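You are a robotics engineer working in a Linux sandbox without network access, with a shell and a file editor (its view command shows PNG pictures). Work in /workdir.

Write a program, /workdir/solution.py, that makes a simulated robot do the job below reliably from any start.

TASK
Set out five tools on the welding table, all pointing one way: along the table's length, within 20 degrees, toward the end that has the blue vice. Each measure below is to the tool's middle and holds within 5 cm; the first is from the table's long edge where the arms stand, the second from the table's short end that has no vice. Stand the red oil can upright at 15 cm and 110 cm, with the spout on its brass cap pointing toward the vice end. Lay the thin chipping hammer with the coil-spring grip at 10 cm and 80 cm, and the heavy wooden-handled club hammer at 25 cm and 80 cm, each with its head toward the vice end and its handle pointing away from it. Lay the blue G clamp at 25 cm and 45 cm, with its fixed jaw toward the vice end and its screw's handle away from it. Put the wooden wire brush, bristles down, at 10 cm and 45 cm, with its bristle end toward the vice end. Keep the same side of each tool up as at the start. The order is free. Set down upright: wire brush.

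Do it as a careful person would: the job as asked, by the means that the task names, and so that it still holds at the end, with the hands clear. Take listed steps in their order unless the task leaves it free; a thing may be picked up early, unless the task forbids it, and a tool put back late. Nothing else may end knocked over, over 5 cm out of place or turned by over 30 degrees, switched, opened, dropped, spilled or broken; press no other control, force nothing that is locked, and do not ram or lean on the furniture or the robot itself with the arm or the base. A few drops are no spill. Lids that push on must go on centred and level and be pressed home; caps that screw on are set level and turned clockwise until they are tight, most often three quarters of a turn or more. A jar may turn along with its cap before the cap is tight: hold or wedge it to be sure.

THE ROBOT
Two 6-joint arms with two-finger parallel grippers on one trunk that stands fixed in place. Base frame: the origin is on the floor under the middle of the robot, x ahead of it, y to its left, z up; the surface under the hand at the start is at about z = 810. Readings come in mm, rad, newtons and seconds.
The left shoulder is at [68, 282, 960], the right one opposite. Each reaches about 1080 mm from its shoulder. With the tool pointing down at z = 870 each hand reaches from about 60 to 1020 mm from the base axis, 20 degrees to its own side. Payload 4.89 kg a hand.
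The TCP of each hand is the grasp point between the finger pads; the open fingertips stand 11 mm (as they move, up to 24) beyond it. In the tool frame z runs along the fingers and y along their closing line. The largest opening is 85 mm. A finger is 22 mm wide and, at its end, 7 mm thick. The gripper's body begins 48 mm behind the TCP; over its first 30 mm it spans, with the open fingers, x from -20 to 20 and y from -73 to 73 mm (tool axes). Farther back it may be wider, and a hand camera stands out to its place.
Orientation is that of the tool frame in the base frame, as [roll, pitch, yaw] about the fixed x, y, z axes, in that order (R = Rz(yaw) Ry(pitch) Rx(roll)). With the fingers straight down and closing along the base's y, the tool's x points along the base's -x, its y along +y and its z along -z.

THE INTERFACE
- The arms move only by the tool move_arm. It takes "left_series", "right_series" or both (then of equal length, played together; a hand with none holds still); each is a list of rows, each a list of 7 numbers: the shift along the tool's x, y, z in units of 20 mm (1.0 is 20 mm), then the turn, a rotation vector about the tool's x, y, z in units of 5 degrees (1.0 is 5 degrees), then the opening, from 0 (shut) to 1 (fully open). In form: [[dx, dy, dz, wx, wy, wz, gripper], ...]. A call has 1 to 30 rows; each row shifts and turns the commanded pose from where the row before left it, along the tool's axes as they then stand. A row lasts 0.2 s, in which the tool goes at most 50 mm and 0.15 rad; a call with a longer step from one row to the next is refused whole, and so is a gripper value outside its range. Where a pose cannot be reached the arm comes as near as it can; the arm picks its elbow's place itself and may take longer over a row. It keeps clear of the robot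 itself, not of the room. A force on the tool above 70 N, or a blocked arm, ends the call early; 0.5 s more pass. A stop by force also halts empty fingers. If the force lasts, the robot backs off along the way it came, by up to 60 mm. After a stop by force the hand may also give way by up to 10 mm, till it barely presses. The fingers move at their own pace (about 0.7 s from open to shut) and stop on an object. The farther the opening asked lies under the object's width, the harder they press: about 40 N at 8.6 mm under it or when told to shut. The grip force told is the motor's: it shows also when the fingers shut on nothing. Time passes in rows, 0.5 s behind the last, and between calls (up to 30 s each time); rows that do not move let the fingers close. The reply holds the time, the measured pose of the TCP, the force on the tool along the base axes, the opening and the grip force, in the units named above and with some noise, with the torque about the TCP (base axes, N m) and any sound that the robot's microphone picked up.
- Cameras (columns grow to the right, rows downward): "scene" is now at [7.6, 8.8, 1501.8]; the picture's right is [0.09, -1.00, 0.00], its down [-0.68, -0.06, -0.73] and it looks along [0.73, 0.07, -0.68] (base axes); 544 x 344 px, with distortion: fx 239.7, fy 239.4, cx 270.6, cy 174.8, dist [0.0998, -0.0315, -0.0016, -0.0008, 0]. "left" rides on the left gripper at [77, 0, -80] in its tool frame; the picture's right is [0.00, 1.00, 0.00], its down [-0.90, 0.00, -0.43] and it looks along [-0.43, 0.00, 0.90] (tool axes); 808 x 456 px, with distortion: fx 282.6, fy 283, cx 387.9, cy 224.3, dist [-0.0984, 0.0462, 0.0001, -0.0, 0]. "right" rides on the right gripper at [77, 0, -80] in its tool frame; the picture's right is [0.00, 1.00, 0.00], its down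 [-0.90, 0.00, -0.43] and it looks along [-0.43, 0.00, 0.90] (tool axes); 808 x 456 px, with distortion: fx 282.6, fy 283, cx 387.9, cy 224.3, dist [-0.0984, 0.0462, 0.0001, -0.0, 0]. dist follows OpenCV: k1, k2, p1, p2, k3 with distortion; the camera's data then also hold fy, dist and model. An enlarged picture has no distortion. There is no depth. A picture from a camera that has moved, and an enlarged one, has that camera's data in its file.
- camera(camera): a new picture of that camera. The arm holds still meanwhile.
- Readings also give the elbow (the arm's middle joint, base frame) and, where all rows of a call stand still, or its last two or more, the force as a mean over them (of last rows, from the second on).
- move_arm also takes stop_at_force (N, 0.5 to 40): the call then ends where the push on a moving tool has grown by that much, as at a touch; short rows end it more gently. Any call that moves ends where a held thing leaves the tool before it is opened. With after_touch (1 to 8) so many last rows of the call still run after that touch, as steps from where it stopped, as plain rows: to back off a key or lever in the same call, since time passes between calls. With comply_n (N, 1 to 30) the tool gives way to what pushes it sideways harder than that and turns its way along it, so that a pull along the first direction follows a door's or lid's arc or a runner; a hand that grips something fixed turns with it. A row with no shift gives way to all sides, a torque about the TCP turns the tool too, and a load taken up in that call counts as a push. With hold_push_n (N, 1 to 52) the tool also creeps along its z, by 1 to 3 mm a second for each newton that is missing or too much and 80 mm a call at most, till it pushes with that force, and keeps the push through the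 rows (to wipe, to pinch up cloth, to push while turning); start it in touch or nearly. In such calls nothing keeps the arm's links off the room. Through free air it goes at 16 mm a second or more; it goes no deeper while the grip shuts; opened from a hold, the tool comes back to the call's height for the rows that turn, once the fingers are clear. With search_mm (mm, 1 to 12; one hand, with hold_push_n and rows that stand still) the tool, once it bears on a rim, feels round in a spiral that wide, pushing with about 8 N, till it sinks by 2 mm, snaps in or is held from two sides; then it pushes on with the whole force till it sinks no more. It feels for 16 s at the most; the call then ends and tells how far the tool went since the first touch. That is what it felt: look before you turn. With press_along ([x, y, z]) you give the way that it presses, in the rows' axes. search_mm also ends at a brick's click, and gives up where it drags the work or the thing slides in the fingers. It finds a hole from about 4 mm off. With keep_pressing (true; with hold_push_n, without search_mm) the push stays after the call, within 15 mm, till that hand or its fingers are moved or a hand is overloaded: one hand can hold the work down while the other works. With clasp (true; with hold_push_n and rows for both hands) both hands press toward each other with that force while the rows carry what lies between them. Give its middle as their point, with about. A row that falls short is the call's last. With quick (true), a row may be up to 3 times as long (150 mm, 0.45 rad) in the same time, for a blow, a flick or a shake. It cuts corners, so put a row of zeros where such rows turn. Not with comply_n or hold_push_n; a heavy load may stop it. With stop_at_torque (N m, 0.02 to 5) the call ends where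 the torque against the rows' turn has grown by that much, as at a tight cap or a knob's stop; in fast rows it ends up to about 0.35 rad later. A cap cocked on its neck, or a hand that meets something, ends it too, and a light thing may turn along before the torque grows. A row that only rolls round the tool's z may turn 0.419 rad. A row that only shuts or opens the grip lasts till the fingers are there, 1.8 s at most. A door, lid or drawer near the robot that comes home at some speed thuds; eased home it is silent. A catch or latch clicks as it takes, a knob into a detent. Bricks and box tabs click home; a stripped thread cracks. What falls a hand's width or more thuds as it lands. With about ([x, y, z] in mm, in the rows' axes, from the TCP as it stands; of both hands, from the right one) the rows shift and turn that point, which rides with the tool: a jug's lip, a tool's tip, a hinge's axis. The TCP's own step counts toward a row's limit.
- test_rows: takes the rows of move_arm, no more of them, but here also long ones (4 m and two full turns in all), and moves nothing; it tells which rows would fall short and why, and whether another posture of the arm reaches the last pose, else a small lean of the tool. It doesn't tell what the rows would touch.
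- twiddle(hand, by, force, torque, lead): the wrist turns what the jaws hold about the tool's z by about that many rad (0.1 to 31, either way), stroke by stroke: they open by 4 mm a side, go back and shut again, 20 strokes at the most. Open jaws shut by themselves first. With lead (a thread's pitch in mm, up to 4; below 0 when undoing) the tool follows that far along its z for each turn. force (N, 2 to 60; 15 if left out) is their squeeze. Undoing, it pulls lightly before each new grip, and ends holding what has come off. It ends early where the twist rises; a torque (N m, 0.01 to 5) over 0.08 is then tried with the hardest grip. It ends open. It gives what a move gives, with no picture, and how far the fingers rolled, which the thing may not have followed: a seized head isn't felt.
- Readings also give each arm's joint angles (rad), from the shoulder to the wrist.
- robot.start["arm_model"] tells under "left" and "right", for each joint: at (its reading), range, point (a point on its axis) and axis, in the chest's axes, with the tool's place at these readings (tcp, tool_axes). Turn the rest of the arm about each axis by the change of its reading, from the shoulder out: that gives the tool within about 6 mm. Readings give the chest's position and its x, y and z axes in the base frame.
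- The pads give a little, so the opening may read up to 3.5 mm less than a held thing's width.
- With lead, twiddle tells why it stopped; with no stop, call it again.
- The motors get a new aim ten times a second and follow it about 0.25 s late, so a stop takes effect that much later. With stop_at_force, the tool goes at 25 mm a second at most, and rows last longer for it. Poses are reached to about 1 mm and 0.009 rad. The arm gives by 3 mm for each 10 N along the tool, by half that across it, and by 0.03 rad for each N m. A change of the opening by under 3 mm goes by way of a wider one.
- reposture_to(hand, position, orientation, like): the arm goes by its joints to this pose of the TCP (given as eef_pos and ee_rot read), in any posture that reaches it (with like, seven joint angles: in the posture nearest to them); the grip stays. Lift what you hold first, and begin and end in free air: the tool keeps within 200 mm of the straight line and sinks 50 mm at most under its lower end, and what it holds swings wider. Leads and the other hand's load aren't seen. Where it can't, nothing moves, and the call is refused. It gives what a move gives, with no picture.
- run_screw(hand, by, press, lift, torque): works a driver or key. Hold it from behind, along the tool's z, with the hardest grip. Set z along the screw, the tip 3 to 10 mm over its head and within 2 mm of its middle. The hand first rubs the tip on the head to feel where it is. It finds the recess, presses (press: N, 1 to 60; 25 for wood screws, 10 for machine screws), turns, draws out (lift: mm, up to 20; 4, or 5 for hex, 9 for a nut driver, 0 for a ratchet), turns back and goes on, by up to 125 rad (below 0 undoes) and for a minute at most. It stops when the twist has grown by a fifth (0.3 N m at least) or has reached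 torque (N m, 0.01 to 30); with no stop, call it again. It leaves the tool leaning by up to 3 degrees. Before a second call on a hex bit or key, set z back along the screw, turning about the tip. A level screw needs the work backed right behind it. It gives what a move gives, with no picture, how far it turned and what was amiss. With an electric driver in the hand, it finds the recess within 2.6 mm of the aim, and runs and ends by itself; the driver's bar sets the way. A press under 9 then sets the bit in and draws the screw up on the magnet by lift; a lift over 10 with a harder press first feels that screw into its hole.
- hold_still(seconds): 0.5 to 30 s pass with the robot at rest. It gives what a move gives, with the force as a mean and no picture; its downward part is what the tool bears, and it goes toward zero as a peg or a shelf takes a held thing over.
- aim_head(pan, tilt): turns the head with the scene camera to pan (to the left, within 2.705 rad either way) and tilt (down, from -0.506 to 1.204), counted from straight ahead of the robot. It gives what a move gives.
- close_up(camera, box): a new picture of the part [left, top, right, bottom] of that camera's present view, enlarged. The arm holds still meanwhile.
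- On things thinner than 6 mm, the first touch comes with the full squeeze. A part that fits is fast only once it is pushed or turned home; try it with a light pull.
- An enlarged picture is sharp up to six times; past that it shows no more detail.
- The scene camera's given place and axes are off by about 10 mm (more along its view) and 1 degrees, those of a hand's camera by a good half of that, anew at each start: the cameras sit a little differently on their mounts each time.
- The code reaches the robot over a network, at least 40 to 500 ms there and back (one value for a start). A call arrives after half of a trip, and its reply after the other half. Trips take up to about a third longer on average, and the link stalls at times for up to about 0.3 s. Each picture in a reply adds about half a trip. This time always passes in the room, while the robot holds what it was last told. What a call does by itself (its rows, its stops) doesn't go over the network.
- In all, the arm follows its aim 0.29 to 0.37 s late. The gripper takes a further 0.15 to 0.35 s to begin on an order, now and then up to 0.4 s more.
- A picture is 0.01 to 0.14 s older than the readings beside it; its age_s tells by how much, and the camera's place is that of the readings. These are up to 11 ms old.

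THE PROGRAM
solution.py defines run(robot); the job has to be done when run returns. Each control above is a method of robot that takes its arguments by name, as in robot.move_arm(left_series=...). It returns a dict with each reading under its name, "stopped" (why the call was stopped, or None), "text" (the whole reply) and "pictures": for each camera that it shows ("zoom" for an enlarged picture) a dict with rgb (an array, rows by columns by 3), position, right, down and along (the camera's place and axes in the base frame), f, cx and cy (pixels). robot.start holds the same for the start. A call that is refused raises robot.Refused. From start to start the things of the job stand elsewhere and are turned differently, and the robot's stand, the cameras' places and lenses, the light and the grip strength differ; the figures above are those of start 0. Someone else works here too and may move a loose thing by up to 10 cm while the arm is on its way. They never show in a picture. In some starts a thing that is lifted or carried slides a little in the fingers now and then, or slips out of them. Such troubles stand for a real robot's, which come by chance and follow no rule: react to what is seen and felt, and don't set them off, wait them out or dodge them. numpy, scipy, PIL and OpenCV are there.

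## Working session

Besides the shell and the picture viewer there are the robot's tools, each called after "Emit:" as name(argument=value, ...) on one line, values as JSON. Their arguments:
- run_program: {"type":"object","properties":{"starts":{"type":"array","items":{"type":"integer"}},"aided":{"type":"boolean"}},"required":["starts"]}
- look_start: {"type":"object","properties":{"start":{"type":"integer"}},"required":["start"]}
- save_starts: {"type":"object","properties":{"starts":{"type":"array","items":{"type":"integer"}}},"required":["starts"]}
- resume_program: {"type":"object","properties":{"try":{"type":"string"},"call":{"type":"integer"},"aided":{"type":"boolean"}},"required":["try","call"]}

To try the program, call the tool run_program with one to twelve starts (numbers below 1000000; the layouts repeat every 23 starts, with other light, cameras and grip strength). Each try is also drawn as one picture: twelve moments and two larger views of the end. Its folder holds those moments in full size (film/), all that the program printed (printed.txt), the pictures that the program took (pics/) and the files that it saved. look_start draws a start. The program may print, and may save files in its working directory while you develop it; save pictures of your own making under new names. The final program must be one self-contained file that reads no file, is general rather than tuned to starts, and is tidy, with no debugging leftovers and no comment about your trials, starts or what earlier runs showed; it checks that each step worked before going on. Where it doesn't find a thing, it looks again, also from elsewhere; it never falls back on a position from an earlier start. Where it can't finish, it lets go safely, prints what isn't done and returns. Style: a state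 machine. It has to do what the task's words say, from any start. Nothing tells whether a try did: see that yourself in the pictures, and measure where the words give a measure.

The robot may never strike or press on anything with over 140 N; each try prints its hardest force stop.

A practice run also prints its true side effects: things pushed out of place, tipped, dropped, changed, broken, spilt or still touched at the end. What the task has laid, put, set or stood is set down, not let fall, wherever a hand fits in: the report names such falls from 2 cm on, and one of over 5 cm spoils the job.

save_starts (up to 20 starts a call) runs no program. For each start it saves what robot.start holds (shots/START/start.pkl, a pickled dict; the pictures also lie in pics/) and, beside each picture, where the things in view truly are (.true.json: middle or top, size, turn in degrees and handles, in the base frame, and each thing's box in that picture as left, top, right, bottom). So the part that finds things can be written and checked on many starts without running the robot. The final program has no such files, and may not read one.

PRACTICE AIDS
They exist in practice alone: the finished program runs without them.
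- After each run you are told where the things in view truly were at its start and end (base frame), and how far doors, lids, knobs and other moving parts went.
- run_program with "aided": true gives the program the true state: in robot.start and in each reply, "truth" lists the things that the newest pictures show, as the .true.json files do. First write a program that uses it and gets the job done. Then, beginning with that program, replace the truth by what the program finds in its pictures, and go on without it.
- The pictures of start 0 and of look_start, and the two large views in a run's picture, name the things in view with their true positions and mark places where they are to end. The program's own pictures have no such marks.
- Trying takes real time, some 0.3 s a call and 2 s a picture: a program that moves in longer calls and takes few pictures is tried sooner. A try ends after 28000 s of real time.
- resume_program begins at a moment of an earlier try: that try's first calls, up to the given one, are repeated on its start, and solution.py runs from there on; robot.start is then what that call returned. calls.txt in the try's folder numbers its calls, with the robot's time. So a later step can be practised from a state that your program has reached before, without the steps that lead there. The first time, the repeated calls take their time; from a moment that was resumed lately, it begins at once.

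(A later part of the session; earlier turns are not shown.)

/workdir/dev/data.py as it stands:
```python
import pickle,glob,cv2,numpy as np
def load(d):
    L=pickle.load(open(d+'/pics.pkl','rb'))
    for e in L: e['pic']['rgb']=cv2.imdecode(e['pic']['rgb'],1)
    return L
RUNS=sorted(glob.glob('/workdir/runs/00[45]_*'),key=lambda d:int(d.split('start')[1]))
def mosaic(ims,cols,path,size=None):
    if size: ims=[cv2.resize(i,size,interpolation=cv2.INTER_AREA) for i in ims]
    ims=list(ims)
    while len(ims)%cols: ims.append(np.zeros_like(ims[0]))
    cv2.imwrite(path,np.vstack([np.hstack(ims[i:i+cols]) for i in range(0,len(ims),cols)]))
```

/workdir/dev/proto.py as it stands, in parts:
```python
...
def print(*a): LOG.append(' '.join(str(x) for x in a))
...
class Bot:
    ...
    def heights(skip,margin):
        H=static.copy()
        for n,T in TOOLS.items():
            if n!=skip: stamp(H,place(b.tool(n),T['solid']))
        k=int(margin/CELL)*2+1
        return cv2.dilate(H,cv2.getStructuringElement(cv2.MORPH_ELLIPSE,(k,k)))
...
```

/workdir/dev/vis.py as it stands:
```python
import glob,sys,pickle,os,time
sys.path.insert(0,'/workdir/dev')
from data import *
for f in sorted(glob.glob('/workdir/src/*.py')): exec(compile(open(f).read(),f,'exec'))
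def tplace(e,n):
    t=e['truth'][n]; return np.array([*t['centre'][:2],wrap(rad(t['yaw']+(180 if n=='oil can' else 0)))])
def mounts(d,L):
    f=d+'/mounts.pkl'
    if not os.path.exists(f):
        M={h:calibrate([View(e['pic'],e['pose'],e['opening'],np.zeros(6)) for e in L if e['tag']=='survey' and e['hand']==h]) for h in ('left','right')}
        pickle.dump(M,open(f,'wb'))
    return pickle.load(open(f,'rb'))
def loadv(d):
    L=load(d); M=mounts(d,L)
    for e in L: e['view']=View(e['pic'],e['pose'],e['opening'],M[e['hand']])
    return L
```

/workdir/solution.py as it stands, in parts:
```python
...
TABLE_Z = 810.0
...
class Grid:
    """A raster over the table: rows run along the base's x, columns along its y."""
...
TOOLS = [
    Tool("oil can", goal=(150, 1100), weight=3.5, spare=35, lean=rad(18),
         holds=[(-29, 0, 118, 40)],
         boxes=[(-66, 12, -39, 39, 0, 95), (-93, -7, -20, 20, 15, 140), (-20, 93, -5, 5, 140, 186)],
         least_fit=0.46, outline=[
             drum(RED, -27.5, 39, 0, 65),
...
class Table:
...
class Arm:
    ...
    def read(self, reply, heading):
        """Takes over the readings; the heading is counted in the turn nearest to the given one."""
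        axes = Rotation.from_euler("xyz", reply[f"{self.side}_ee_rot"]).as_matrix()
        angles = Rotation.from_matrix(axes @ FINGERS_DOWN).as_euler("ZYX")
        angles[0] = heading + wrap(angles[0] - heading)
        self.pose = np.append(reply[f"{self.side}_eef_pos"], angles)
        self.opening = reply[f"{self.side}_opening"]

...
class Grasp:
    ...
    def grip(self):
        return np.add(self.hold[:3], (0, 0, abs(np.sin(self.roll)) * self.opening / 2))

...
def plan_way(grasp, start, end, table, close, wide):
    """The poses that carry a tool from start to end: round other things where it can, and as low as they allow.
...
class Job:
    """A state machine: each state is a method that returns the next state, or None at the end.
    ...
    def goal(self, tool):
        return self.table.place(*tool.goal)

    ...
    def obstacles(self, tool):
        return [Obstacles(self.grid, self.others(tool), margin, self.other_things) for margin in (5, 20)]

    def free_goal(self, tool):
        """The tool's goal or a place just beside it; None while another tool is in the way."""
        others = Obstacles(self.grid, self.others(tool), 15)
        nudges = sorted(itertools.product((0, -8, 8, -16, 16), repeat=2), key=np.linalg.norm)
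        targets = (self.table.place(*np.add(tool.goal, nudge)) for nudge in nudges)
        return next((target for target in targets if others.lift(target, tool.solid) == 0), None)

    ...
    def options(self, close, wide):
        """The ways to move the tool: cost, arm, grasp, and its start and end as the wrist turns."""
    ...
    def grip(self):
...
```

View /workdir/runs/018_start20/film.png

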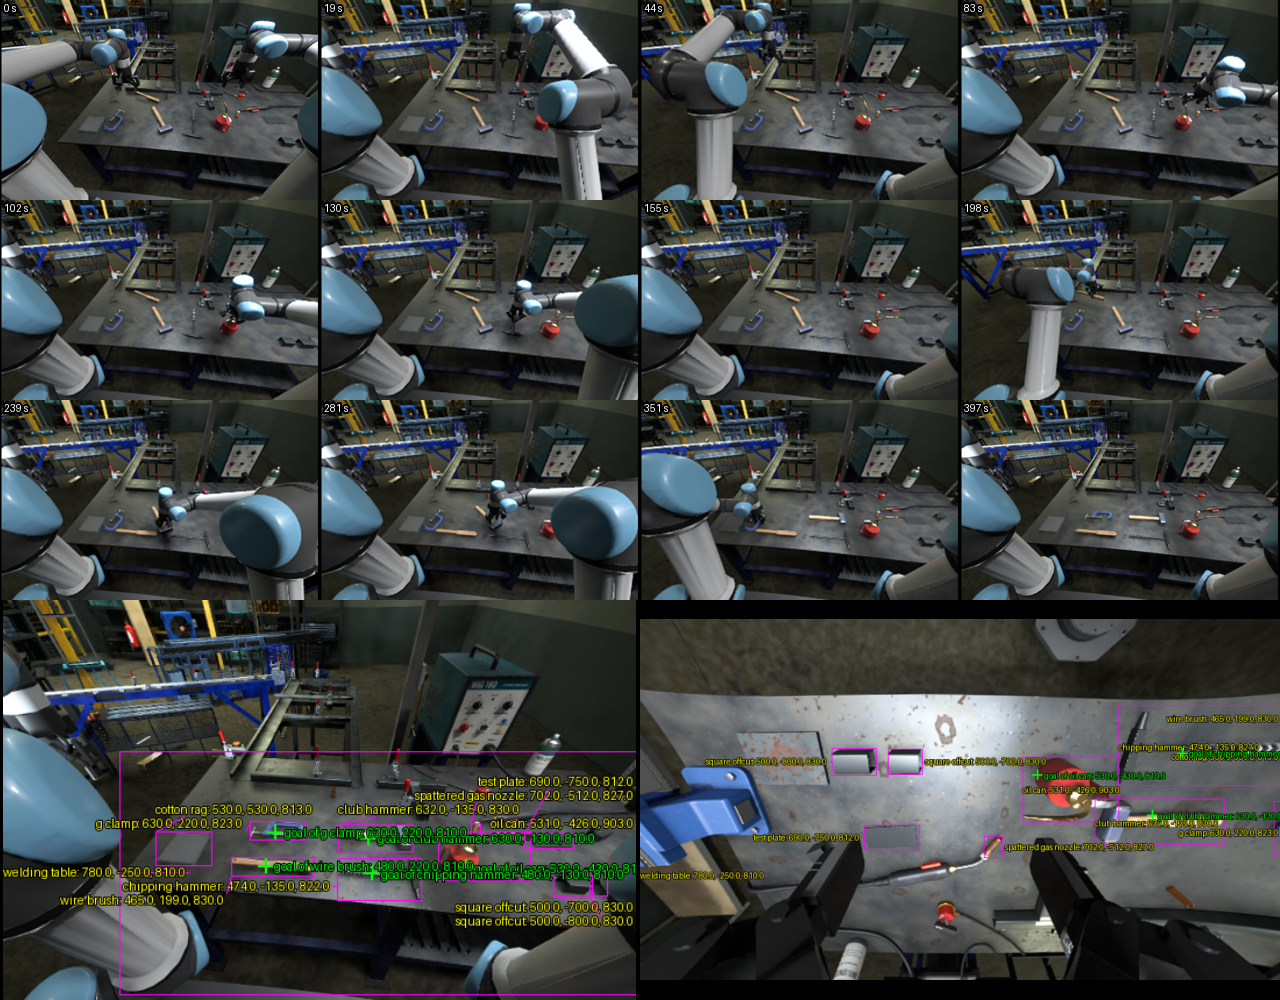

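Emit:
run_program(starts=[1032,2451,3780,5217,7004,9318])

```text
start 1032: the program ran to its end; ended at 378 s after 190 calls; force stops 0; side effects: none; picture: runs/019_start1032/film.png
truly, at the start (base frame, mm): oil can middle [622.0, -357.0, 903.0], turned -169.0 degrees; welding table top [780.0, -250.0, 810.0], turned -90.0 degrees; chipping hammer middle [602.0, -185.0, 822.0], turned 172.0 degrees; club hammer middle [609.0, 64.0, 830.0], turned -152.0 degrees; g clamp middle [570.0, 382.0, 823.0], turned 164.0 degrees; wire brush middle [850.0, 200.0, 830.0], turned -115.0 degrees; stem beam clamp lever middle [810.0, -263.0, 918.0], turned to 0.0 degrees (shut 0.0, open 60.0); stem beam clamp arm middle [810.0, -325.0, 869.0], turned to 0.0 degrees (shut -2.0, open 82.0); spattered gas nozzle middle [702.0, -512.0, 827.0], turned -120.0 degrees; clamped stem beam middle [849.0, -340.0, 830.0], turned 0.0 degrees; square offcut middle [500.0, -700.0, 830.0], turned -90.0 degrees; torch trigger middle [761.0, -657.0, 827.0], slid to -0.0 (shut 0.0, open 5.0); cotton rag middle [530.0, 530.0, 813.0]; clamped head beam middle [970.0, -330.0, 830.0], turned -90.0 degrees; head beam clamp arm middle [985.0, -260.0, 869.0], turned to 0.0 degrees (shut -2.0, open 82.0)
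truly, at the end (base frame, mm): oil can middle [532.0, -426.0, 903.0], turned 89.0 degrees; welding table top [780.0, -250.0, 810.0], turned -90.0 degrees; chipping hammer middle [473.0, -141.0, 822.0], turned -90.0 degrees; club hammer middle [632.0, -135.0, 830.0], turned -90.0 degrees; g clamp middle [632.0, 221.0, 823.0], turned -90.0 degrees; wire brush middle [467.0, 203.0, 830.0], turned -90.0 degrees; square offcut middle [500.0, -700.0, 830.0], turned -90.0 degrees; cotton rag middle [530.0, 530.0, 813.0]; square offcut middle [500.0, -800.0, 830.0], turned -90.0 degrees; spattered gas nozzle middle [702.0, -512.0, 827.0], turned -120.0 degrees; test plate middle [690.0, -750.0, 812.0], turned -86.0 degrees
truly, parts that move: stem beam clamp lever turns from 0 (shut) to 60 (open) degrees: 0 at the start, 0 to 0 on the way, 0 at the end; stem beam clamp arm turns from -2 (shut) to 82 (open) degrees: 0 at the start, 0 to 0 on the way, 0 at the end; torch trigger slides from 0 (shut) to 5 (open) mm: -0 at the start, -0 to -0 on the way, -0 at the end; head beam clamp arm turns from -2 (shut) to 82 (open) degrees: 0 at the start, 0 to 0 on the way, 0 at the end; head beam clamp lever turns from 0 (shut) to 60 (open) degrees: 0 at the start, 0 to 0 on the way, 0 at the end; square end beam clamp arm turns from -2 (shut) to 82 (open) degrees: 0 at the start, 0 to 0 on the way, 0 at the end; square end beam clamp lever turns from 0 (shut) to 60 (open) degrees: 0 at the start, 0 to 0 on the way, 0 at the end; earth clamp magnet switch turns from 0 (shut) to 90 (open) degrees: 0 at the start, 0 to 0 on the way, 0 at the end
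club hammer: stopped in row 7 (right hand): the held thing left the tool; the commanded pose is now the measured one
All five tools are set out.

start 2451: the program ran to its end; ended at 350 s after 183 calls; force stops 0; side effects: none; picture: runs/019_start2451/film.png
truly, at the start (base frame, mm): oil can middle [650.0, -380.0, 903.0], turned 30.0 degrees; welding table top [730.0, -200.0, 810.0], turned -90.0 degrees; chipping hammer middle [625.0, -73.0, 822.0], turned 0.0 degrees; club hammer middle [577.0, 138.0, 830.0], turned 31.0 degrees; g clamp middle [757.0, 581.0, 823.0], turned -162.0 degrees; wire brush middle [747.0, 450.0, 830.0], turned -4.0 degrees; stem beam clamp lever middle [760.0, -213.0, 918.0], turned to 0.0 degrees (shut 0.0, open 60.0); stem beam clamp arm middle [760.0, -275.0, 869.0], turned to 0.0 degrees (shut -2.0, open 82.0); spare gas nozzle middle [820.0, 70.0, 836.0], turned -90.0 degrees; square end beam middle [920.0, 234.0, 830.0], turned -90.0 degrees; square end beam clamp arm middle [935.0, 160.0, 869.0], turned to 0.0 degrees (shut -2.0, open 82.0); square end beam clamp lever middle [997.0, 160.0, 918.0], turned to 0.0 degrees (shut 0.0, open 60.0); clamped stem beam middle [799.0, -290.0, 830.0], turned 0.0 degrees; cotton rag middle [480.0, 580.0, 813.0]
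truly, at the end (base frame, mm): oil can middle [481.0, -385.0, 903.0], turned 86.0 degrees; welding table top [730.0, -200.0, 810.0], turned -90.0 degrees; chipping hammer middle [433.0, -84.0, 822.0], turned -90.0 degrees; club hammer middle [583.0, -85.0, 830.0], turned -90.0 degrees; g clamp middle [582.0, 268.0, 823.0], turned -90.0 degrees; wire brush middle [432.0, 265.0, 830.0], turned -90.0 degrees; square offcut middle [450.0, -650.0, 830.0], turned -90.0 degrees; cotton rag middle [480.0, 580.0, 813.0]; square offcut middle [450.0, -750.0, 830.0], turned -90.0 degrees; test plate middle [640.0, -700.0, 812.0], turned -86.0 degrees; spattered gas nozzle middle [652.0, -462.0, 827.0], turned -120.0 degrees; torch trigger middle [711.0, -607.0, 827.0], slid to -0.0 (shut 0.0, open 5.0); welding torch middle [708.0, -605.0, 827.0], turned -120.0 degrees
truly, parts that move: stem beam clamp lever turns from 0 (shut) to 60 (open) degrees: 0 at the start, 0 to 0 on the way, 0 at the end; stem beam clamp arm turns from -2 (shut) to 82 (open) degrees: 0 at the start, 0 to 0 on the way, 0 at the end; square end beam clamp arm turns from -2 (shut) to 82 (open) degrees: 0 at the start, 0 to 0 on the way, 0 at the end; square end beam clamp lever turns from 0 (shut) to 60 (open) degrees: 0 at the start, 0 to 0 on the way, 0 at the end; torch trigger slides from 0 (shut) to 5 (open) mm: -0 at the start, -0 to -0 on the way, -0 at the end; head beam clamp arm turns from -2 (shut) to 82 (open) degrees: 0 at the start, 0 to 0 on the way, 0 at the end; head beam clamp lever turns from 0 (shut) to 60 (open) degrees: 0 at the start, 0 to 0 on the way, 0 at the end; earth clamp magnet switch turns from 0 (shut) to 90 (open) degrees: 0 at the start, 0 to 0 on the way, 0 at the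 end
G clamp: stopped in row 7 (left hand): the held thing left the tool; the commanded pose is now the measured one
All five tools are set out.

start 3780: the program ran to its end; ended at 405 s after 225 calls; force stops 0; side effects: none; picture: runs/019_start3780/film.png
truly, at the start (base frame, mm): oil can middle [623.0, -333.0, 903.0], turned 32.0 degrees; welding table top [780.0, -250.0, 810.0], turned -90.0 degrees; chipping hammer middle [735.0, -118.0, 822.0], turned 0.0 degrees; club hammer middle [571.0, 157.0, 830.0], turned -13.0 degrees; g clamp middle [614.0, 407.0, 823.0], turned -2.0 degrees; wire brush middle [791.0, 347.0, 830.0], turned 85.0 degrees; stem beam clamp lever middle [810.0, -263.0, 918.0], turned to 0.0 degrees (shut 0.0, open 60.0); stem beam clamp arm middle [810.0, -325.0, 869.0], turned to 0.0 degrees (shut -2.0, open 82.0); cotton rag middle [530.0, 530.0, 813.0]; spattered gas nozzle middle [702.0, -512.0, 827.0], turned -120.0 degrees; clamped stem beam middle [849.0, -340.0, 830.0], turned 0.0 degrees; head beam clamp arm middle [985.0, -260.0, 869.0], turned to 0.0 degrees (shut -2.0, open 82.0); square end beam middle [970.0, 183.0, 830.0], turned -90.0 degrees; clamped head beam middle [970.0, -330.0, 830.0], turned -90.0 degrees
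truly, at the end (base frame, mm): oil can middle [529.0, -432.0, 903.0], turned 90.0 degrees; welding table top [780.0, -250.0, 810.0], turned -90.0 degrees; chipping hammer middle [479.0, -135.0, 822.0], turned -90.0 degrees; club hammer middle [631.0, -135.0, 830.0], turned -90.0 degrees; g clamp middle [631.0, 218.0, 823.0], turned -90.0 degrees; wire brush middle [483.0, 216.0, 830.0], turned -90.0 degrees; square offcut middle [500.0, -700.0, 830.0], turned -90.0 degrees; cotton rag middle [530.0, 530.0, 813.0]; square offcut middle [500.0, -800.0, 830.0], turned -90.0 degrees; spattered gas nozzle middle [702.0, -512.0, 827.0], turned -120.0 degrees; test plate middle [690.0, -750.0, 812.0], turned -86.0 degrees
truly, parts that move: stem beam clamp lever turns from 0 (shut) to 60 (open) degrees: 0 at the start, 0 to 0 on the way, 0 at the end; stem beam clamp arm turns from -2 (shut) to 82 (open) degrees: 0 at the start, 0 to 0 on the way, 0 at the end; head beam clamp arm turns from -2 (shut) to 82 (open) degrees: 0 at the start, 0 to 0 on the way, 0 at the end; head beam clamp lever turns from 0 (shut) to 60 (open) degrees: 0 at the start, 0 to 0 on the way, 0 at the end; square end beam clamp arm turns from -2 (shut) to 82 (open) degrees: 0 at the start, 0 to 0 on the way, 0 at the end; square end beam clamp lever turns from 0 (shut) to 60 (open) degrees: 0 at the start, 0 to 0 on the way, 0 at the end; earth clamp magnet switch turns from 0 (shut) to 90 (open) degrees: 0 at the start, 0 to 0 on the way, 0 at the end; torch trigger slides from 0 (shut) to 5 (open) mm: -0 at the start, -0 to -0 on the way, -0 at the end
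oil can: the fingers stand at 18 mm, not at its 40 mm
chipping hammer: stopped in row 7 (right hand): the held thing left the tool; the commanded pose is now the measured one
chipping hammer: no longer seen between the fingers
All five tools are set out.

start 5217: the program ran to its end; ended at 455 s after 212 calls; force stops 0; side effects: none; picture: runs/019_start5217/film.png
truly, at the start (base frame, mm): oil can middle [662.0, -304.0, 903.0], turned -4.0 degrees; welding table top [830.0, -250.0, 810.0], turned -90.0 degrees; chipping hammer middle [758.0, -123.0, 822.0], turned 172.0 degrees; club hammer middle [710.0, 30.0, 830.0], turned 0.0 degrees; g clamp middle [798.0, 572.0, 823.0], turned 103.0 degrees; wire brush middle [823.0, 251.0, 830.0], turned -93.0 degrees; stem beam clamp lever middle [860.0, -263.0, 918.0], turned to 0.0 degrees (shut 0.0, open 60.0); cotton rag middle [580.0, 530.0, 813.0]; stem beam clamp arm middle [860.0, -325.0, 869.0], turned to 0.0 degrees (shut -2.0, open 82.0)
truly, at the end (base frame, mm): oil can middle [581.0, -433.0, 903.0], turned 90.0 degrees; welding table top [830.0, -250.0, 810.0], turned -90.0 degrees; chipping hammer middle [531.0, -134.0, 822.0], turned -90.0 degrees; club hammer middle [682.0, -136.0, 830.0], turned -90.0 degrees; g clamp middle [683.0, 216.0, 823.0], turned -90.0 degrees; wire brush middle [532.0, 220.0, 830.0], turned -90.0 degrees; square offcut middle [550.0, -700.0, 830.0], turned -90.0 degrees; cotton rag middle [580.0, 530.0, 813.0]; square offcut middle [550.0, -800.0, 830.0], turned -90.0 degrees
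truly, parts that move: stem beam clamp lever turns from 0 (shut) to 60 (open) degrees: 0 at the start, 0 to 0 on the way, 0 at the end; stem beam clamp arm turns from -2 (shut) to 82 (open) degrees: 0 at the start, 0 to 0 on the way, 0 at the end; head beam clamp arm turns from -2 (shut) to 82 (open) degrees: 0 at the start, 0 to 0 on the way, 0 at the end; head beam clamp lever turns from 0 (shut) to 60 (open) degrees: 0 at the start, 0 to 0 on the way, 0 at the end; torch trigger slides from 0 (shut) to 5 (open) mm: -0 at the start, -0 to -0 on the way, -0 at the end; earth clamp magnet switch turns from 0 (shut) to 90 (open) degrees: 0 at the start, 0 to 0 on the way, 0 at the end; square end beam clamp arm turns from -2 (shut) to 82 (open) degrees: 0 at the start, 0 to 0 on the way, 0 at the end; square end beam clamp lever turns from 0 (shut) to 60 (open) degrees: 0 at the start, 0 to 0 on the way, 0 at the end
chipping hammer: the fingers stand at 0 mm, not at its 10 mm
club hammer: stopped in row 7 (right hand): the held thing left the tool; the commanded pose is now the measured one
All five tools are set out.

start 7004: the program ran to its end; ended at 301 s after 161 calls; force stops 0; side effects: none; picture: runs/019_start7004/film.png
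truly, at the start (base frame, mm): oil can middle [415.0, -499.0, 903.0], turned -54.0 degrees; welding table top [730.0, -250.0, 810.0], turned -90.0 degrees; chipping hammer middle [750.0, -145.0, 822.0], turned 172.0 degrees; club hammer middle [478.0, 56.0, 830.0], turned -61.0 degrees; g clamp middle [666.0, 505.0, 823.0], turned 136.0 degrees; wire brush middle [776.0, 230.0, 830.0], turned 79.0 degrees; stem beam clamp lever middle [760.0, -263.0, 918.0], turned to 0.0 degrees (shut 0.0, open 60.0); stem beam clamp arm middle [760.0, -325.0, 869.0], turned to 0.0 degrees (shut -2.0, open 82.0); clamped stem beam middle [799.0, -340.0, 830.0], turned 0.0 degrees; spattered gas nozzle middle [652.0, -512.0, 827.0], turned -120.0 degrees; spare gas nozzle middle [820.0, 20.0, 836.0], turned -90.0 degrees; head beam clamp arm middle [935.0, -260.0, 869.0], turned to 0.0 degrees (shut -2.0, open 82.0); clamped head beam middle [920.0, -330.0, 830.0], turned -90.0 degrees; square end beam middle [920.0, 183.0, 830.0], turned -90.0 degrees; square end beam clamp arm middle [935.0, 110.0, 869.0], turned to 0.0 degrees (shut -2.0, open 82.0); cotton rag middle [480.0, 530.0, 813.0]
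truly, at the end (base frame, mm): oil can middle [477.0, -434.0, 903.0], turned 89.0 degrees; welding table top [730.0, -250.0, 810.0], turned -90.0 degrees; chipping hammer middle [430.0, -131.0, 822.0], turned -90.0 degrees; club hammer middle [582.0, -134.0, 830.0], turned -91.0 degrees; g clamp middle [583.0, 221.0, 823.0], turned -90.0 degrees; wire brush middle [433.0, 216.0, 830.0], turned -90.0 degrees; square offcut middle [450.0, -700.0, 830.0], turned -90.0 degrees; cotton rag middle [480.0, 530.0, 813.0]; square offcut middle [450.0, -800.0, 830.0], turned -90.0 degrees; spattered gas nozzle middle [652.0, -512.0, 827.0], turned -120.0 degrees; test plate middle [640.0, -750.0, 812.0], turned -86.0 degrees; torch trigger middle [711.0, -657.0, 827.0], slid to -0.0 (shut 0.0, open 5.0)
truly, parts that move: stem beam clamp lever turns from 0 (shut) to 60 (open) degrees: 0 at the start, 0 to 0 on the way, 0 at the end; stem beam clamp arm turns from -2 (shut) to 82 (open) degrees: 0 at the start, 0 to 0 on the way, 0 at the end; head beam clamp arm turns from -2 (shut) to 82 (open) degrees: 0 at the start, 0 to 0 on the way, 0 at the end; square end beam clamp arm turns from -2 (shut) to 82 (open) degrees: 0 at the start, 0 to 0 on the way, 0 at the end; torch trigger slides from 0 (shut) to 5 (open) mm: -0 at the start, -0 to -0 on the way, -0 at the end; square end beam clamp lever turns from 0 (shut) to 60 (open) degrees: 0 at the start, 0 to 0 on the way, 0 at the end; head beam clamp lever turns from 0 (shut) to 60 (open) degrees: 0 at the start, 0 to 0 on the way, 0 at the end; earth clamp magnet switch turns from 0 (shut) to 90 (open) degrees: 0 at the start, 0 to 0 on the way, 0 at the end
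All five tools are set out.

start 9318: the program ran to its end; ended at 285 s after 161 calls; force stops 0; side effects: none; picture: runs/019_start9318/film.png
truly, at the start (base frame, mm): oil can middle [509.0, -224.0, 903.0], turned -145.0 degrees; welding table top [780.0, -150.0, 810.0], turned -90.0 degrees; chipping hammer middle [792.0, -92.0, 822.0], turned 171.0 degrees; club hammer middle [648.0, 173.0, 830.0], turned -81.0 degrees; g clamp middle [506.0, 441.0, 823.0], turned 157.0 degrees; wire brush middle [873.0, 437.0, 830.0], turned -103.0 degrees; stem beam clamp lever middle [810.0, -163.0, 918.0], turned to 0.0 degrees (shut 0.0, open 60.0); stem beam clamp arm middle [810.0, -225.0, 869.0], turned to 0.0 degrees (shut -2.0, open 82.0); spattered gas nozzle middle [702.0, -412.0, 827.0], turned -120.0 degrees; clamped stem beam middle [849.0, -240.0, 830.0], turned 0.0 degrees
truly, at the end (base frame, mm): oil can middle [529.0, -326.0, 903.0], turned 89.0 degrees; welding table top [780.0, -150.0, 810.0], turned -90.0 degrees; chipping hammer middle [482.0, -28.0, 822.0], turned -90.0 degrees; club hammer middle [630.0, -32.0, 830.0], turned -91.0 degrees; g clamp middle [632.0, 323.0, 823.0], turned -90.0 degrees; wire brush middle [483.0, 321.0, 830.0], turned -90.0 degrees; square offcut middle [500.0, -600.0, 830.0], turned -90.0 degrees; square offcut middle [500.0, -700.0, 830.0], turned -90.0 degrees; cotton rag middle [530.0, 630.0, 813.0]; thick plate middle [500.0, -850.0, 815.0], turned -90.0 degrees; test plate middle [690.0, -650.0, 812.0], turned -86.0 degrees
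truly, parts that move: stem beam clamp lever turns from 0 (shut) to 60 (open) degrees: 0 at the start, 0 to 0 on the way, 0 at the end; stem beam clamp arm turns from -2 (shut) to 82 (open) degrees: 0 at the start, 0 to 0 on the way, 0 at the end; head beam clamp arm turns from -2 (shut) to 82 (open) degrees: 0 at the start, 0 to 0 on the way, 0 at the end; head beam clamp lever turns from 0 (shut) to 60 (open) degrees: 0 at the start, 0 to 0 on the way, 0 at the end; earth clamp magnet switch turns from 0 (shut) to 90 (open) degrees: 0 at the start, 0 to 0 on the way, 0 at the end; torch trigger slides from 0 (shut) to 5 (open) mm: -0 at the start, -0 to -0 on the way, -0 at the end; square end beam clamp arm turns from -2 (shut) to 82 (open) degrees: 0 at the start, 0 to 0 on the way, 0 at the end; square end beam clamp lever turns from 0 (shut) to 60 (open) degrees: 0 at the start, 0 to 0 on the way, 0 at the end
All five tools are set out.
```

```bash
cd /workdir && cp solution.py /tmp/solution_v1.py && cat > dev/t_order.py <<'EOF'
import sys,re; sys.path.insert(0,'/workdir/dev')
from vis import *
class R: start={f'{s}_{k}':v for s in('left','right') for k,v in(('ee_rot',[np.pi,0,np.pi]),('eef_pos',[0,0,0]),('opening',85))}
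for d in sorted(glob.glob('/workdir/runs/01[456]_*'))[int(sys.argv[1])::2]:
    log=open(d+'/log.txt').read(); corner=np.array(re.search(r'corner \[(.*?)\]',log)[1].split(),float)
    job=Job(R); job.table=Table(corner,np.array([1.,0]),np.array([0,-1.]))
    origin,job.other_things=pickle.load(open(d+'/heights.pkl','rb')); job.grid=Grid([origin,origin+2.5*(np.array(job.other_things.shape)-.5)],2.5)
    P={t:np.array(eval(re.search(r'sight %s (\[.*?\])'%t.name,log)[1]),float)*(1,1,np.pi/180) for t in TOOLS}; memo={}
    def cost(t,done):
        k=(t,frozenset(done))
        if k not in memo:
            job.places={o:(job.goal(o) if o in done else P[o].copy()) for o in TOOLS}; job.tool=t; job.target=job.free_goal(t)
            if job.target is None: memo[k]=None
            else:
                ob=job.obstacles(t); _,a,g,s,e=min(job.options(*ob),key=lambda o:o[0]); w=np.array(plan_way(g,s,e,job.table,*ob))
                lift=w[:,2]-TABLE_Z-g.grip[2]; seg=np.linalg.norm(np.diff(w[:,:4],axis=0)*(1,1,0,100),axis=1)
                memo[k]=(int(seg[np.maximum(lift[1:],lift[:-1])>38].sum()),int(lift.max()))
        return memo[k]
    def play(order,greedy):
        done=[];tot=0;s=''
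        while len(done)<5:
            c=(t for t in order if t not in done and cost(t,done))
            if greedy:
                c=list(itertools.takewhile(lambda t:True,c)); t=next((t for t in c if cost(t,done)[0]==0),c[0])
            else: t=next(c)
            tot+=cost(t,done)[0]; s+=t.name[:2]+(str(cost(t,done)[1]) if cost(t,done)[0] else '')+' '; done.append(t)
        return '%4d %-22s'%(tot,s)
    can,chip,brush,club,clamp=TOOLS
    print(d[-2:],play(TOOLS,0),play([can,chip,club,brush,clamp],0),play([can,chip,club,brush,clamp],1),flush=True)
EOF
(timeout 560 python dev/t_order.py 0 > /tmp/j0 2>&1 & timeout 560 python dev/t_order.py 1 > /tmp/j1 2>&1; wait); cat /tmp/j0 /tmp/j1
```

```text
23  144 oi ch wi58 cl G           0 oi ch cl wi G             0 oi ch cl wi G         
25    0 oi ch cl wi G             0 oi ch cl wi G             0 oi ch cl wi G         
27  205 oi ch cl G  wi49        205 oi ch cl G  wi49        205 oi ch cl G  wi49      
29  259 oi ch wi58 cl G         218 oi ch cl wi39 G         196 oi ch cl G  wi49      
31    0 oi ch cl wi G             0 oi ch cl wi G             0 oi ch cl wi G         
33    0 oi ch cl wi G             0 oi ch cl wi G             0 oi ch cl wi G         
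35  105 oi ch62 cl wi G         105 oi ch62 cl wi G         308 oi cl wi G  ch62      
37  364 oi ch wi49 cl G           0 oi ch cl wi G             0 oi ch cl wi G         
39    0 oi ch cl wi G             0 oi ch cl wi G             0 oi ch cl wi G         
41  319 oi ch wi58 cl G           0 oi ch cl wi G             0 oi ch cl wi G         
24   32 oi ch wi62 cl G          33 oi ch cl62 wi G         238 oi ch G  cl62 wi49    
26  200 oi ch cl G  wi49        200 oi ch cl G  wi49        200 oi ch cl G  wi49      
28  203 oi ch cl G  wi49        203 oi ch cl G  wi49        203 oi ch cl G  wi49      
30  208 oi ch cl G  wi49        208 oi ch cl G  wi49        208 oi ch cl G  wi49      
32    0 oi ch cl wi G             0 oi ch cl wi G             0 oi ch cl wi G         
34   92 oi ch cl G  wi42         92 oi ch cl G  wi42         92 oi ch cl G  wi42      
36    0 oi ch wi cl G             0 oi ch cl wi G             0 oi ch cl wi G         
38  151 oi ch wi58 cl G           0 oi ch cl wi G             0 oi ch cl wi G         
40  274 oi ch wi58 cl G           0 oi ch cl wi G             0 oi ch cl wi G         
42    0 oi ch wi cl G             0 oi ch cl wi G             0 oi ch cl wi G         
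```

```bash
cd /workdir && md5sum solution.py /tmp/solution_v1.py && wc -l solution.py src/*.py && cat dev/build.sh && cat src/b_tools.py
```

```text
5af80cbc4b8a1674066a67cbc5f555dc  solution.py
5af80cbc4b8a1674066a67cbc5f555dc  /tmp/solution_v1.py
  1200 solution.py
    77 src/a_base.py
   135 src/b_tools.py
   135 src/c_view.py
   127 src/d_find.py
   119 src/e_table.py
   123 src/f_arm.py
    87 src/g_plan.py
   397 src/h_job.py
  2400 total
cd /workdir; cat src/*.py > solution.py; [ "$1" = dev ] && cat dev/harness.py >> solution.py; python -c "import solution" && wc -l solution.py; rm -rf __pycache__


# ---------------------------------------------------------------- the tools
# A tool's own frame has its origin on the table under the tool's middle, and x the way
# that the tool is to point.

WOOD, RED, BLUE, BLUISH, STEEL, COIL = range(6)
PROBE = np.dtype([("centre", float, 3), ("along", float, 3), ("wide", float), ("high", float), ("colour", int)])


def probes(colour, centres, along, wide, high):
    """Spots on a tool's outline. The outline runs `along`, with the tool on its left, and
    stands off from the centre by an oval cross-section of half-axes `wide` and `high`."""
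    made = np.zeros(len(centres), PROBE)
    made["centre"], made["wide"], made["high"], made["colour"] = centres, wide, high, colour
    made["along"] = along / np.linalg.norm(along, axis=-1, keepdims=True)
    return made


def bar(colour, spine, high=None, ends=()):
    """The outline of a bar through the points (x, y, z, half width); round unless `high` is given."""
    spine = np.array(spine, float)
    run = np.append(0, np.linalg.norm(np.diff(spine[:, :3], axis=0), axis=1).cumsum())
    stations = np.linspace(0, run[-1], int(run[-1] / 10) + 2)
    joints = np.column_stack([np.interp(stations, run, column) for column in spine.T])
    middles, along = (joints[1:] + joints[:-1]) / 2, np.diff(joints[:, :3], axis=0)
    sides = [probes(colour, middles[:, :3], way * along, middles[:, 3], high or middles[:, 3]) for way in (1, -1)]
    for end in ends:
        out = along[end] / np.linalg.norm(along[end]) * (1 if end else -1)
        across, half = np.cross((0, 0, 1), out), joints[end, 3]
        centres = joints[end, :3] - 4 * out + np.outer(np.linspace(-0.4, 0.4, 4), half * across)
        sides.append(probes(colour, centres, across, 4, 0.9 * (high or half)))
    return np.concatenate(sides)


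def drum(colour, x, radius, bottom, top):
    """The outline of an upright cylinder."""
    around = [(x, 0, angle) for angle in np.arange(0, 2 * np.pi, 10 / radius)]
    return probes(colour, put(around, (radius, 0, (bottom + top) / 2)), turn(around, (0, 1, 0)), 0, (top - bottom) / 2)


def box_corners(box, margin=0.0):
    """The corners of a box (x from, x to, y from, y to, z from, z to)."""
    return np.array(list(itertools.product(*(np.reshape(box, (3, 2)) + (-margin, margin)))))


def box_points(boxes):
    """Upright columns (x, y, z from, z to) that fill these boxes."""
    return np.array([(x, y, z0, z1) for x0, x1, y0, y1, z0, z1 in boxes
                     for x in np.linspace(x0, x1, int((x1 - x0) / 10) + 2)
                     for y in np.linspace(y0, y1, int((y1 - y0) / 10) + 2)])


@dataclass(eq=False)
class Tool:
    name: str
    goal: tuple           # from the near edge, and from the end without the vice
    outline: list         # probes
    least_fit: float      # of the outline, to count as seen
    boxes: list           # the room it takes up
    holds: list           # (x, y, z) for the TCP and the tool's width along y there; the best first
    weight: float         # N
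    spare: float = 30.0   # the opening beyond its width, where there is room
    squeeze: float = 85.0  # how far under its width the fingers are told to close
    lean: float = 0.0     # of the hand, back from its tip
    slide: float = 0.0    # of the open fingers toward its head, which then cannot tip down
    roll: float = 0.0     # about its length, if it has fallen over
    axis: float = 0.0     # the height of the line that it is rolled back about

    def __post_init__(self):
        self.outline = np.concatenate(self.outline)
        self.solid = box_points(self.boxes)


def brush_wood(height, edgewise=False):
    """The outline of the brush's wooden part, with its middle at this height."""
    half_widths = [(-137, 9), (-120, 12), (-15, 9.5), (15, 15.5), (118, 15.5), (133, 10)]
    return bar(WOOD, [(x, 0, height, 8 if edgewise else half) for x, half in half_widths],
               high=12 if edgewise else 8, ends=[0, -1])


BRUSH = Tool("wire brush", goal=(100, 450), weight=1.2, spare=25, squeeze=6, axis=32.5,
             holds=[(35, 0, 44, 30), (65, 0, 44, 30), (-22, 0, 44, 20)],
             boxes=[(-137, 15, -12, 12, 10, 40), (15, 133, -16, 16, 0, 40)],
             least_fit=0.62, outline=[brush_wood(32.5)])

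TOOLS = [
    Tool("oil can", goal=(150, 1100), weight=3.5, spare=35, lean=rad(18),
         holds=[(-29, 0, 118, 40)],
         boxes=[(-66, 12, -39, 39, 0, 95), (-93, -7, -20, 20, 15, 140), (-20, 93, -5, 5, 140, 186)],
         least_fit=0.46, outline=[
             drum(RED, -27.5, 39, 0, 65),
             bar(RED, [(-68, 0, 102, 7), (-82, 0, 99, 7), (-91, 0, 88, 7)], high=1),
             bar(STEEL, [(-42, 0, 126, 6), (-88, 0, 124, 6)], high=1),
             bar(WOOD, [(-20, 0, 148, 4.5), (-5, 0, 165, 4.3), (15, 0, 177, 4), (40, 0, 182, 3.5),
                        (65, 0, 182.5, 3), (93, 0, 180, 2)])]),
    Tool("chipping hammer", goal=(100, 800), weight=4, spare=35,
         holds=[(12, -2.4, 27, 10), (32, -2.4, 27, 10)],
         boxes=[(-125, -12, -15, 10, 0, 25), (-12, 105, -8, 3, 5, 17), (105, 126, -72, 72, 0, 22)],
         least_fit=0.44, outline=[
             bar(COIL, [(-122, -2.4, 12, 12), (-16, -2.4, 12, 12)]),
             bar(STEEL, [(-10, -2.4, 11, 5), (103, -2.4, 11, 5)]),
             bar(STEEL, [(115.7, -42.7, 21, 10), (115.7, 37.7, 21, 10)], high=0.5, ends=[0, -1]),
             bar(STEEL, [(115.7, -46, 11, 8.5), (115.7, -72, 11, 5)], ends=[-1]),
             bar(STEEL, [(115.7, 41, 11, 8), (115.7, 70, 11, 2)])]),
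    BRUSH,
    Tool("club hammer", goal=(250, 800), weight=11, slide=16,
         holds=[(82, 0, 27, 26)],
         boxes=[(-130, 90, -16, 16, 0, 36), (90, 130, -47, 47, 0, 40)],
         least_fit=0.56, outline=[
             bar(WOOD, [(-130, 0, 17, 16.5), (-40, 0, 18, 15.5), (55, 0, 20, 12), (90, 0, 20, 13)], ends=[0, -1]),
             bar(BLUISH, [(110, -46, 37, 19), (110, 46, 37, 19)], high=3, ends=[0, -1])]),
    Tool("G clamp", goal=(250, 450), weight=5, spare=28,
         holds=[(8, 38, 27, 22), (28, 38, 27, 22)],
         boxes=[(-50, 97, 27, 49, 0, 27), (-54, -26, -34, 27, 0, 27), (72, 97, -34, 27, 0, 27),
                (-102, 28, -30, -14, 5, 20), (-99, -90, -49, 13, 5, 20)],
         least_fit=0.56, outline=[
             bar(BLUE, [(-39, -33, 13, 12), (-38, 14, 13, 10.5), (-31, 31.5, 13, 10.5), (-14, 38.5, 13, 10.5),
                        (61, 38.5, 13, 10.5), (78, 31.5, 13, 10.5), (85, 14, 13, 10.5), (85, -20, 13, 10.5)]),
             bar(STEEL, [(-24, -21.7, 13, 5.5), (22, -21.7, 13, 5.5)]),
             bar(STEEL, [(-90, -21.7, 13, 5.5), (-56, -21.7, 13, 5.5)]),
             bar(STEEL, [(-94.7, -49, 13, 3), (-94.7, 12, 13, 3)])]),
]

FALLEN = [
    replace(BRUSH, roll=np.pi, axis=8, holds=[(100, 0, 27, 30)], least_fit=0.6, outline=[brush_wood(8)],
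            boxes=[(-137, 15, -12, 12, 0, 16), (15, 133, -16, 16, 0, 40)]),
    *(replace(BRUSH, roll=side * np.pi / 2, axis=15, holds=[(100, side * 12, 30, 36)], least_fit=0.6,
              outline=[brush_wood(15, edgewise=True), bar(COIL, [(20, side * 20, 20, 12), (125, side * 20, 20, 12)], high=4)],
              boxes=[(-137, 133, -8, 8, 0, 31), (15, 133, side * 12 - 20, side * 12 + 20, 0, 31)]) for side in (1, -1))]


def ways_to_lie(tool):
    """The tool the right way up, and as it may lie after a fall."""
    return [other for other in TOOLS + FALLEN if other.name == tool.name]
```

```bash
cd /workdir && ls && ls dev && ls tries 2>/dev/null | tail -20
```

```text
dev
pics
runs
shots
solution.py
src
start0
build.sh
data.py
dump.py
ed.py
fliptest.py
harness.py
kin.py
lib0.py
m0.png
m1.png
margins.py
meas.py
mkcache.py
mos.py
proto.py
slips.py
summ.py
swaptest.py
t_avg.py
t_avg2.py
t_cal.py
t_col.py
t_desc.py
t_draw.py
t_fall.py
t_glob.py
t_h.py
t_junk.py
t_loc.py
t_locr.py
t_meas.py
t_mem.py
t_order.py
t_show.py
t_sweep.py
t_tab.py
t_v.py
vis.py
```

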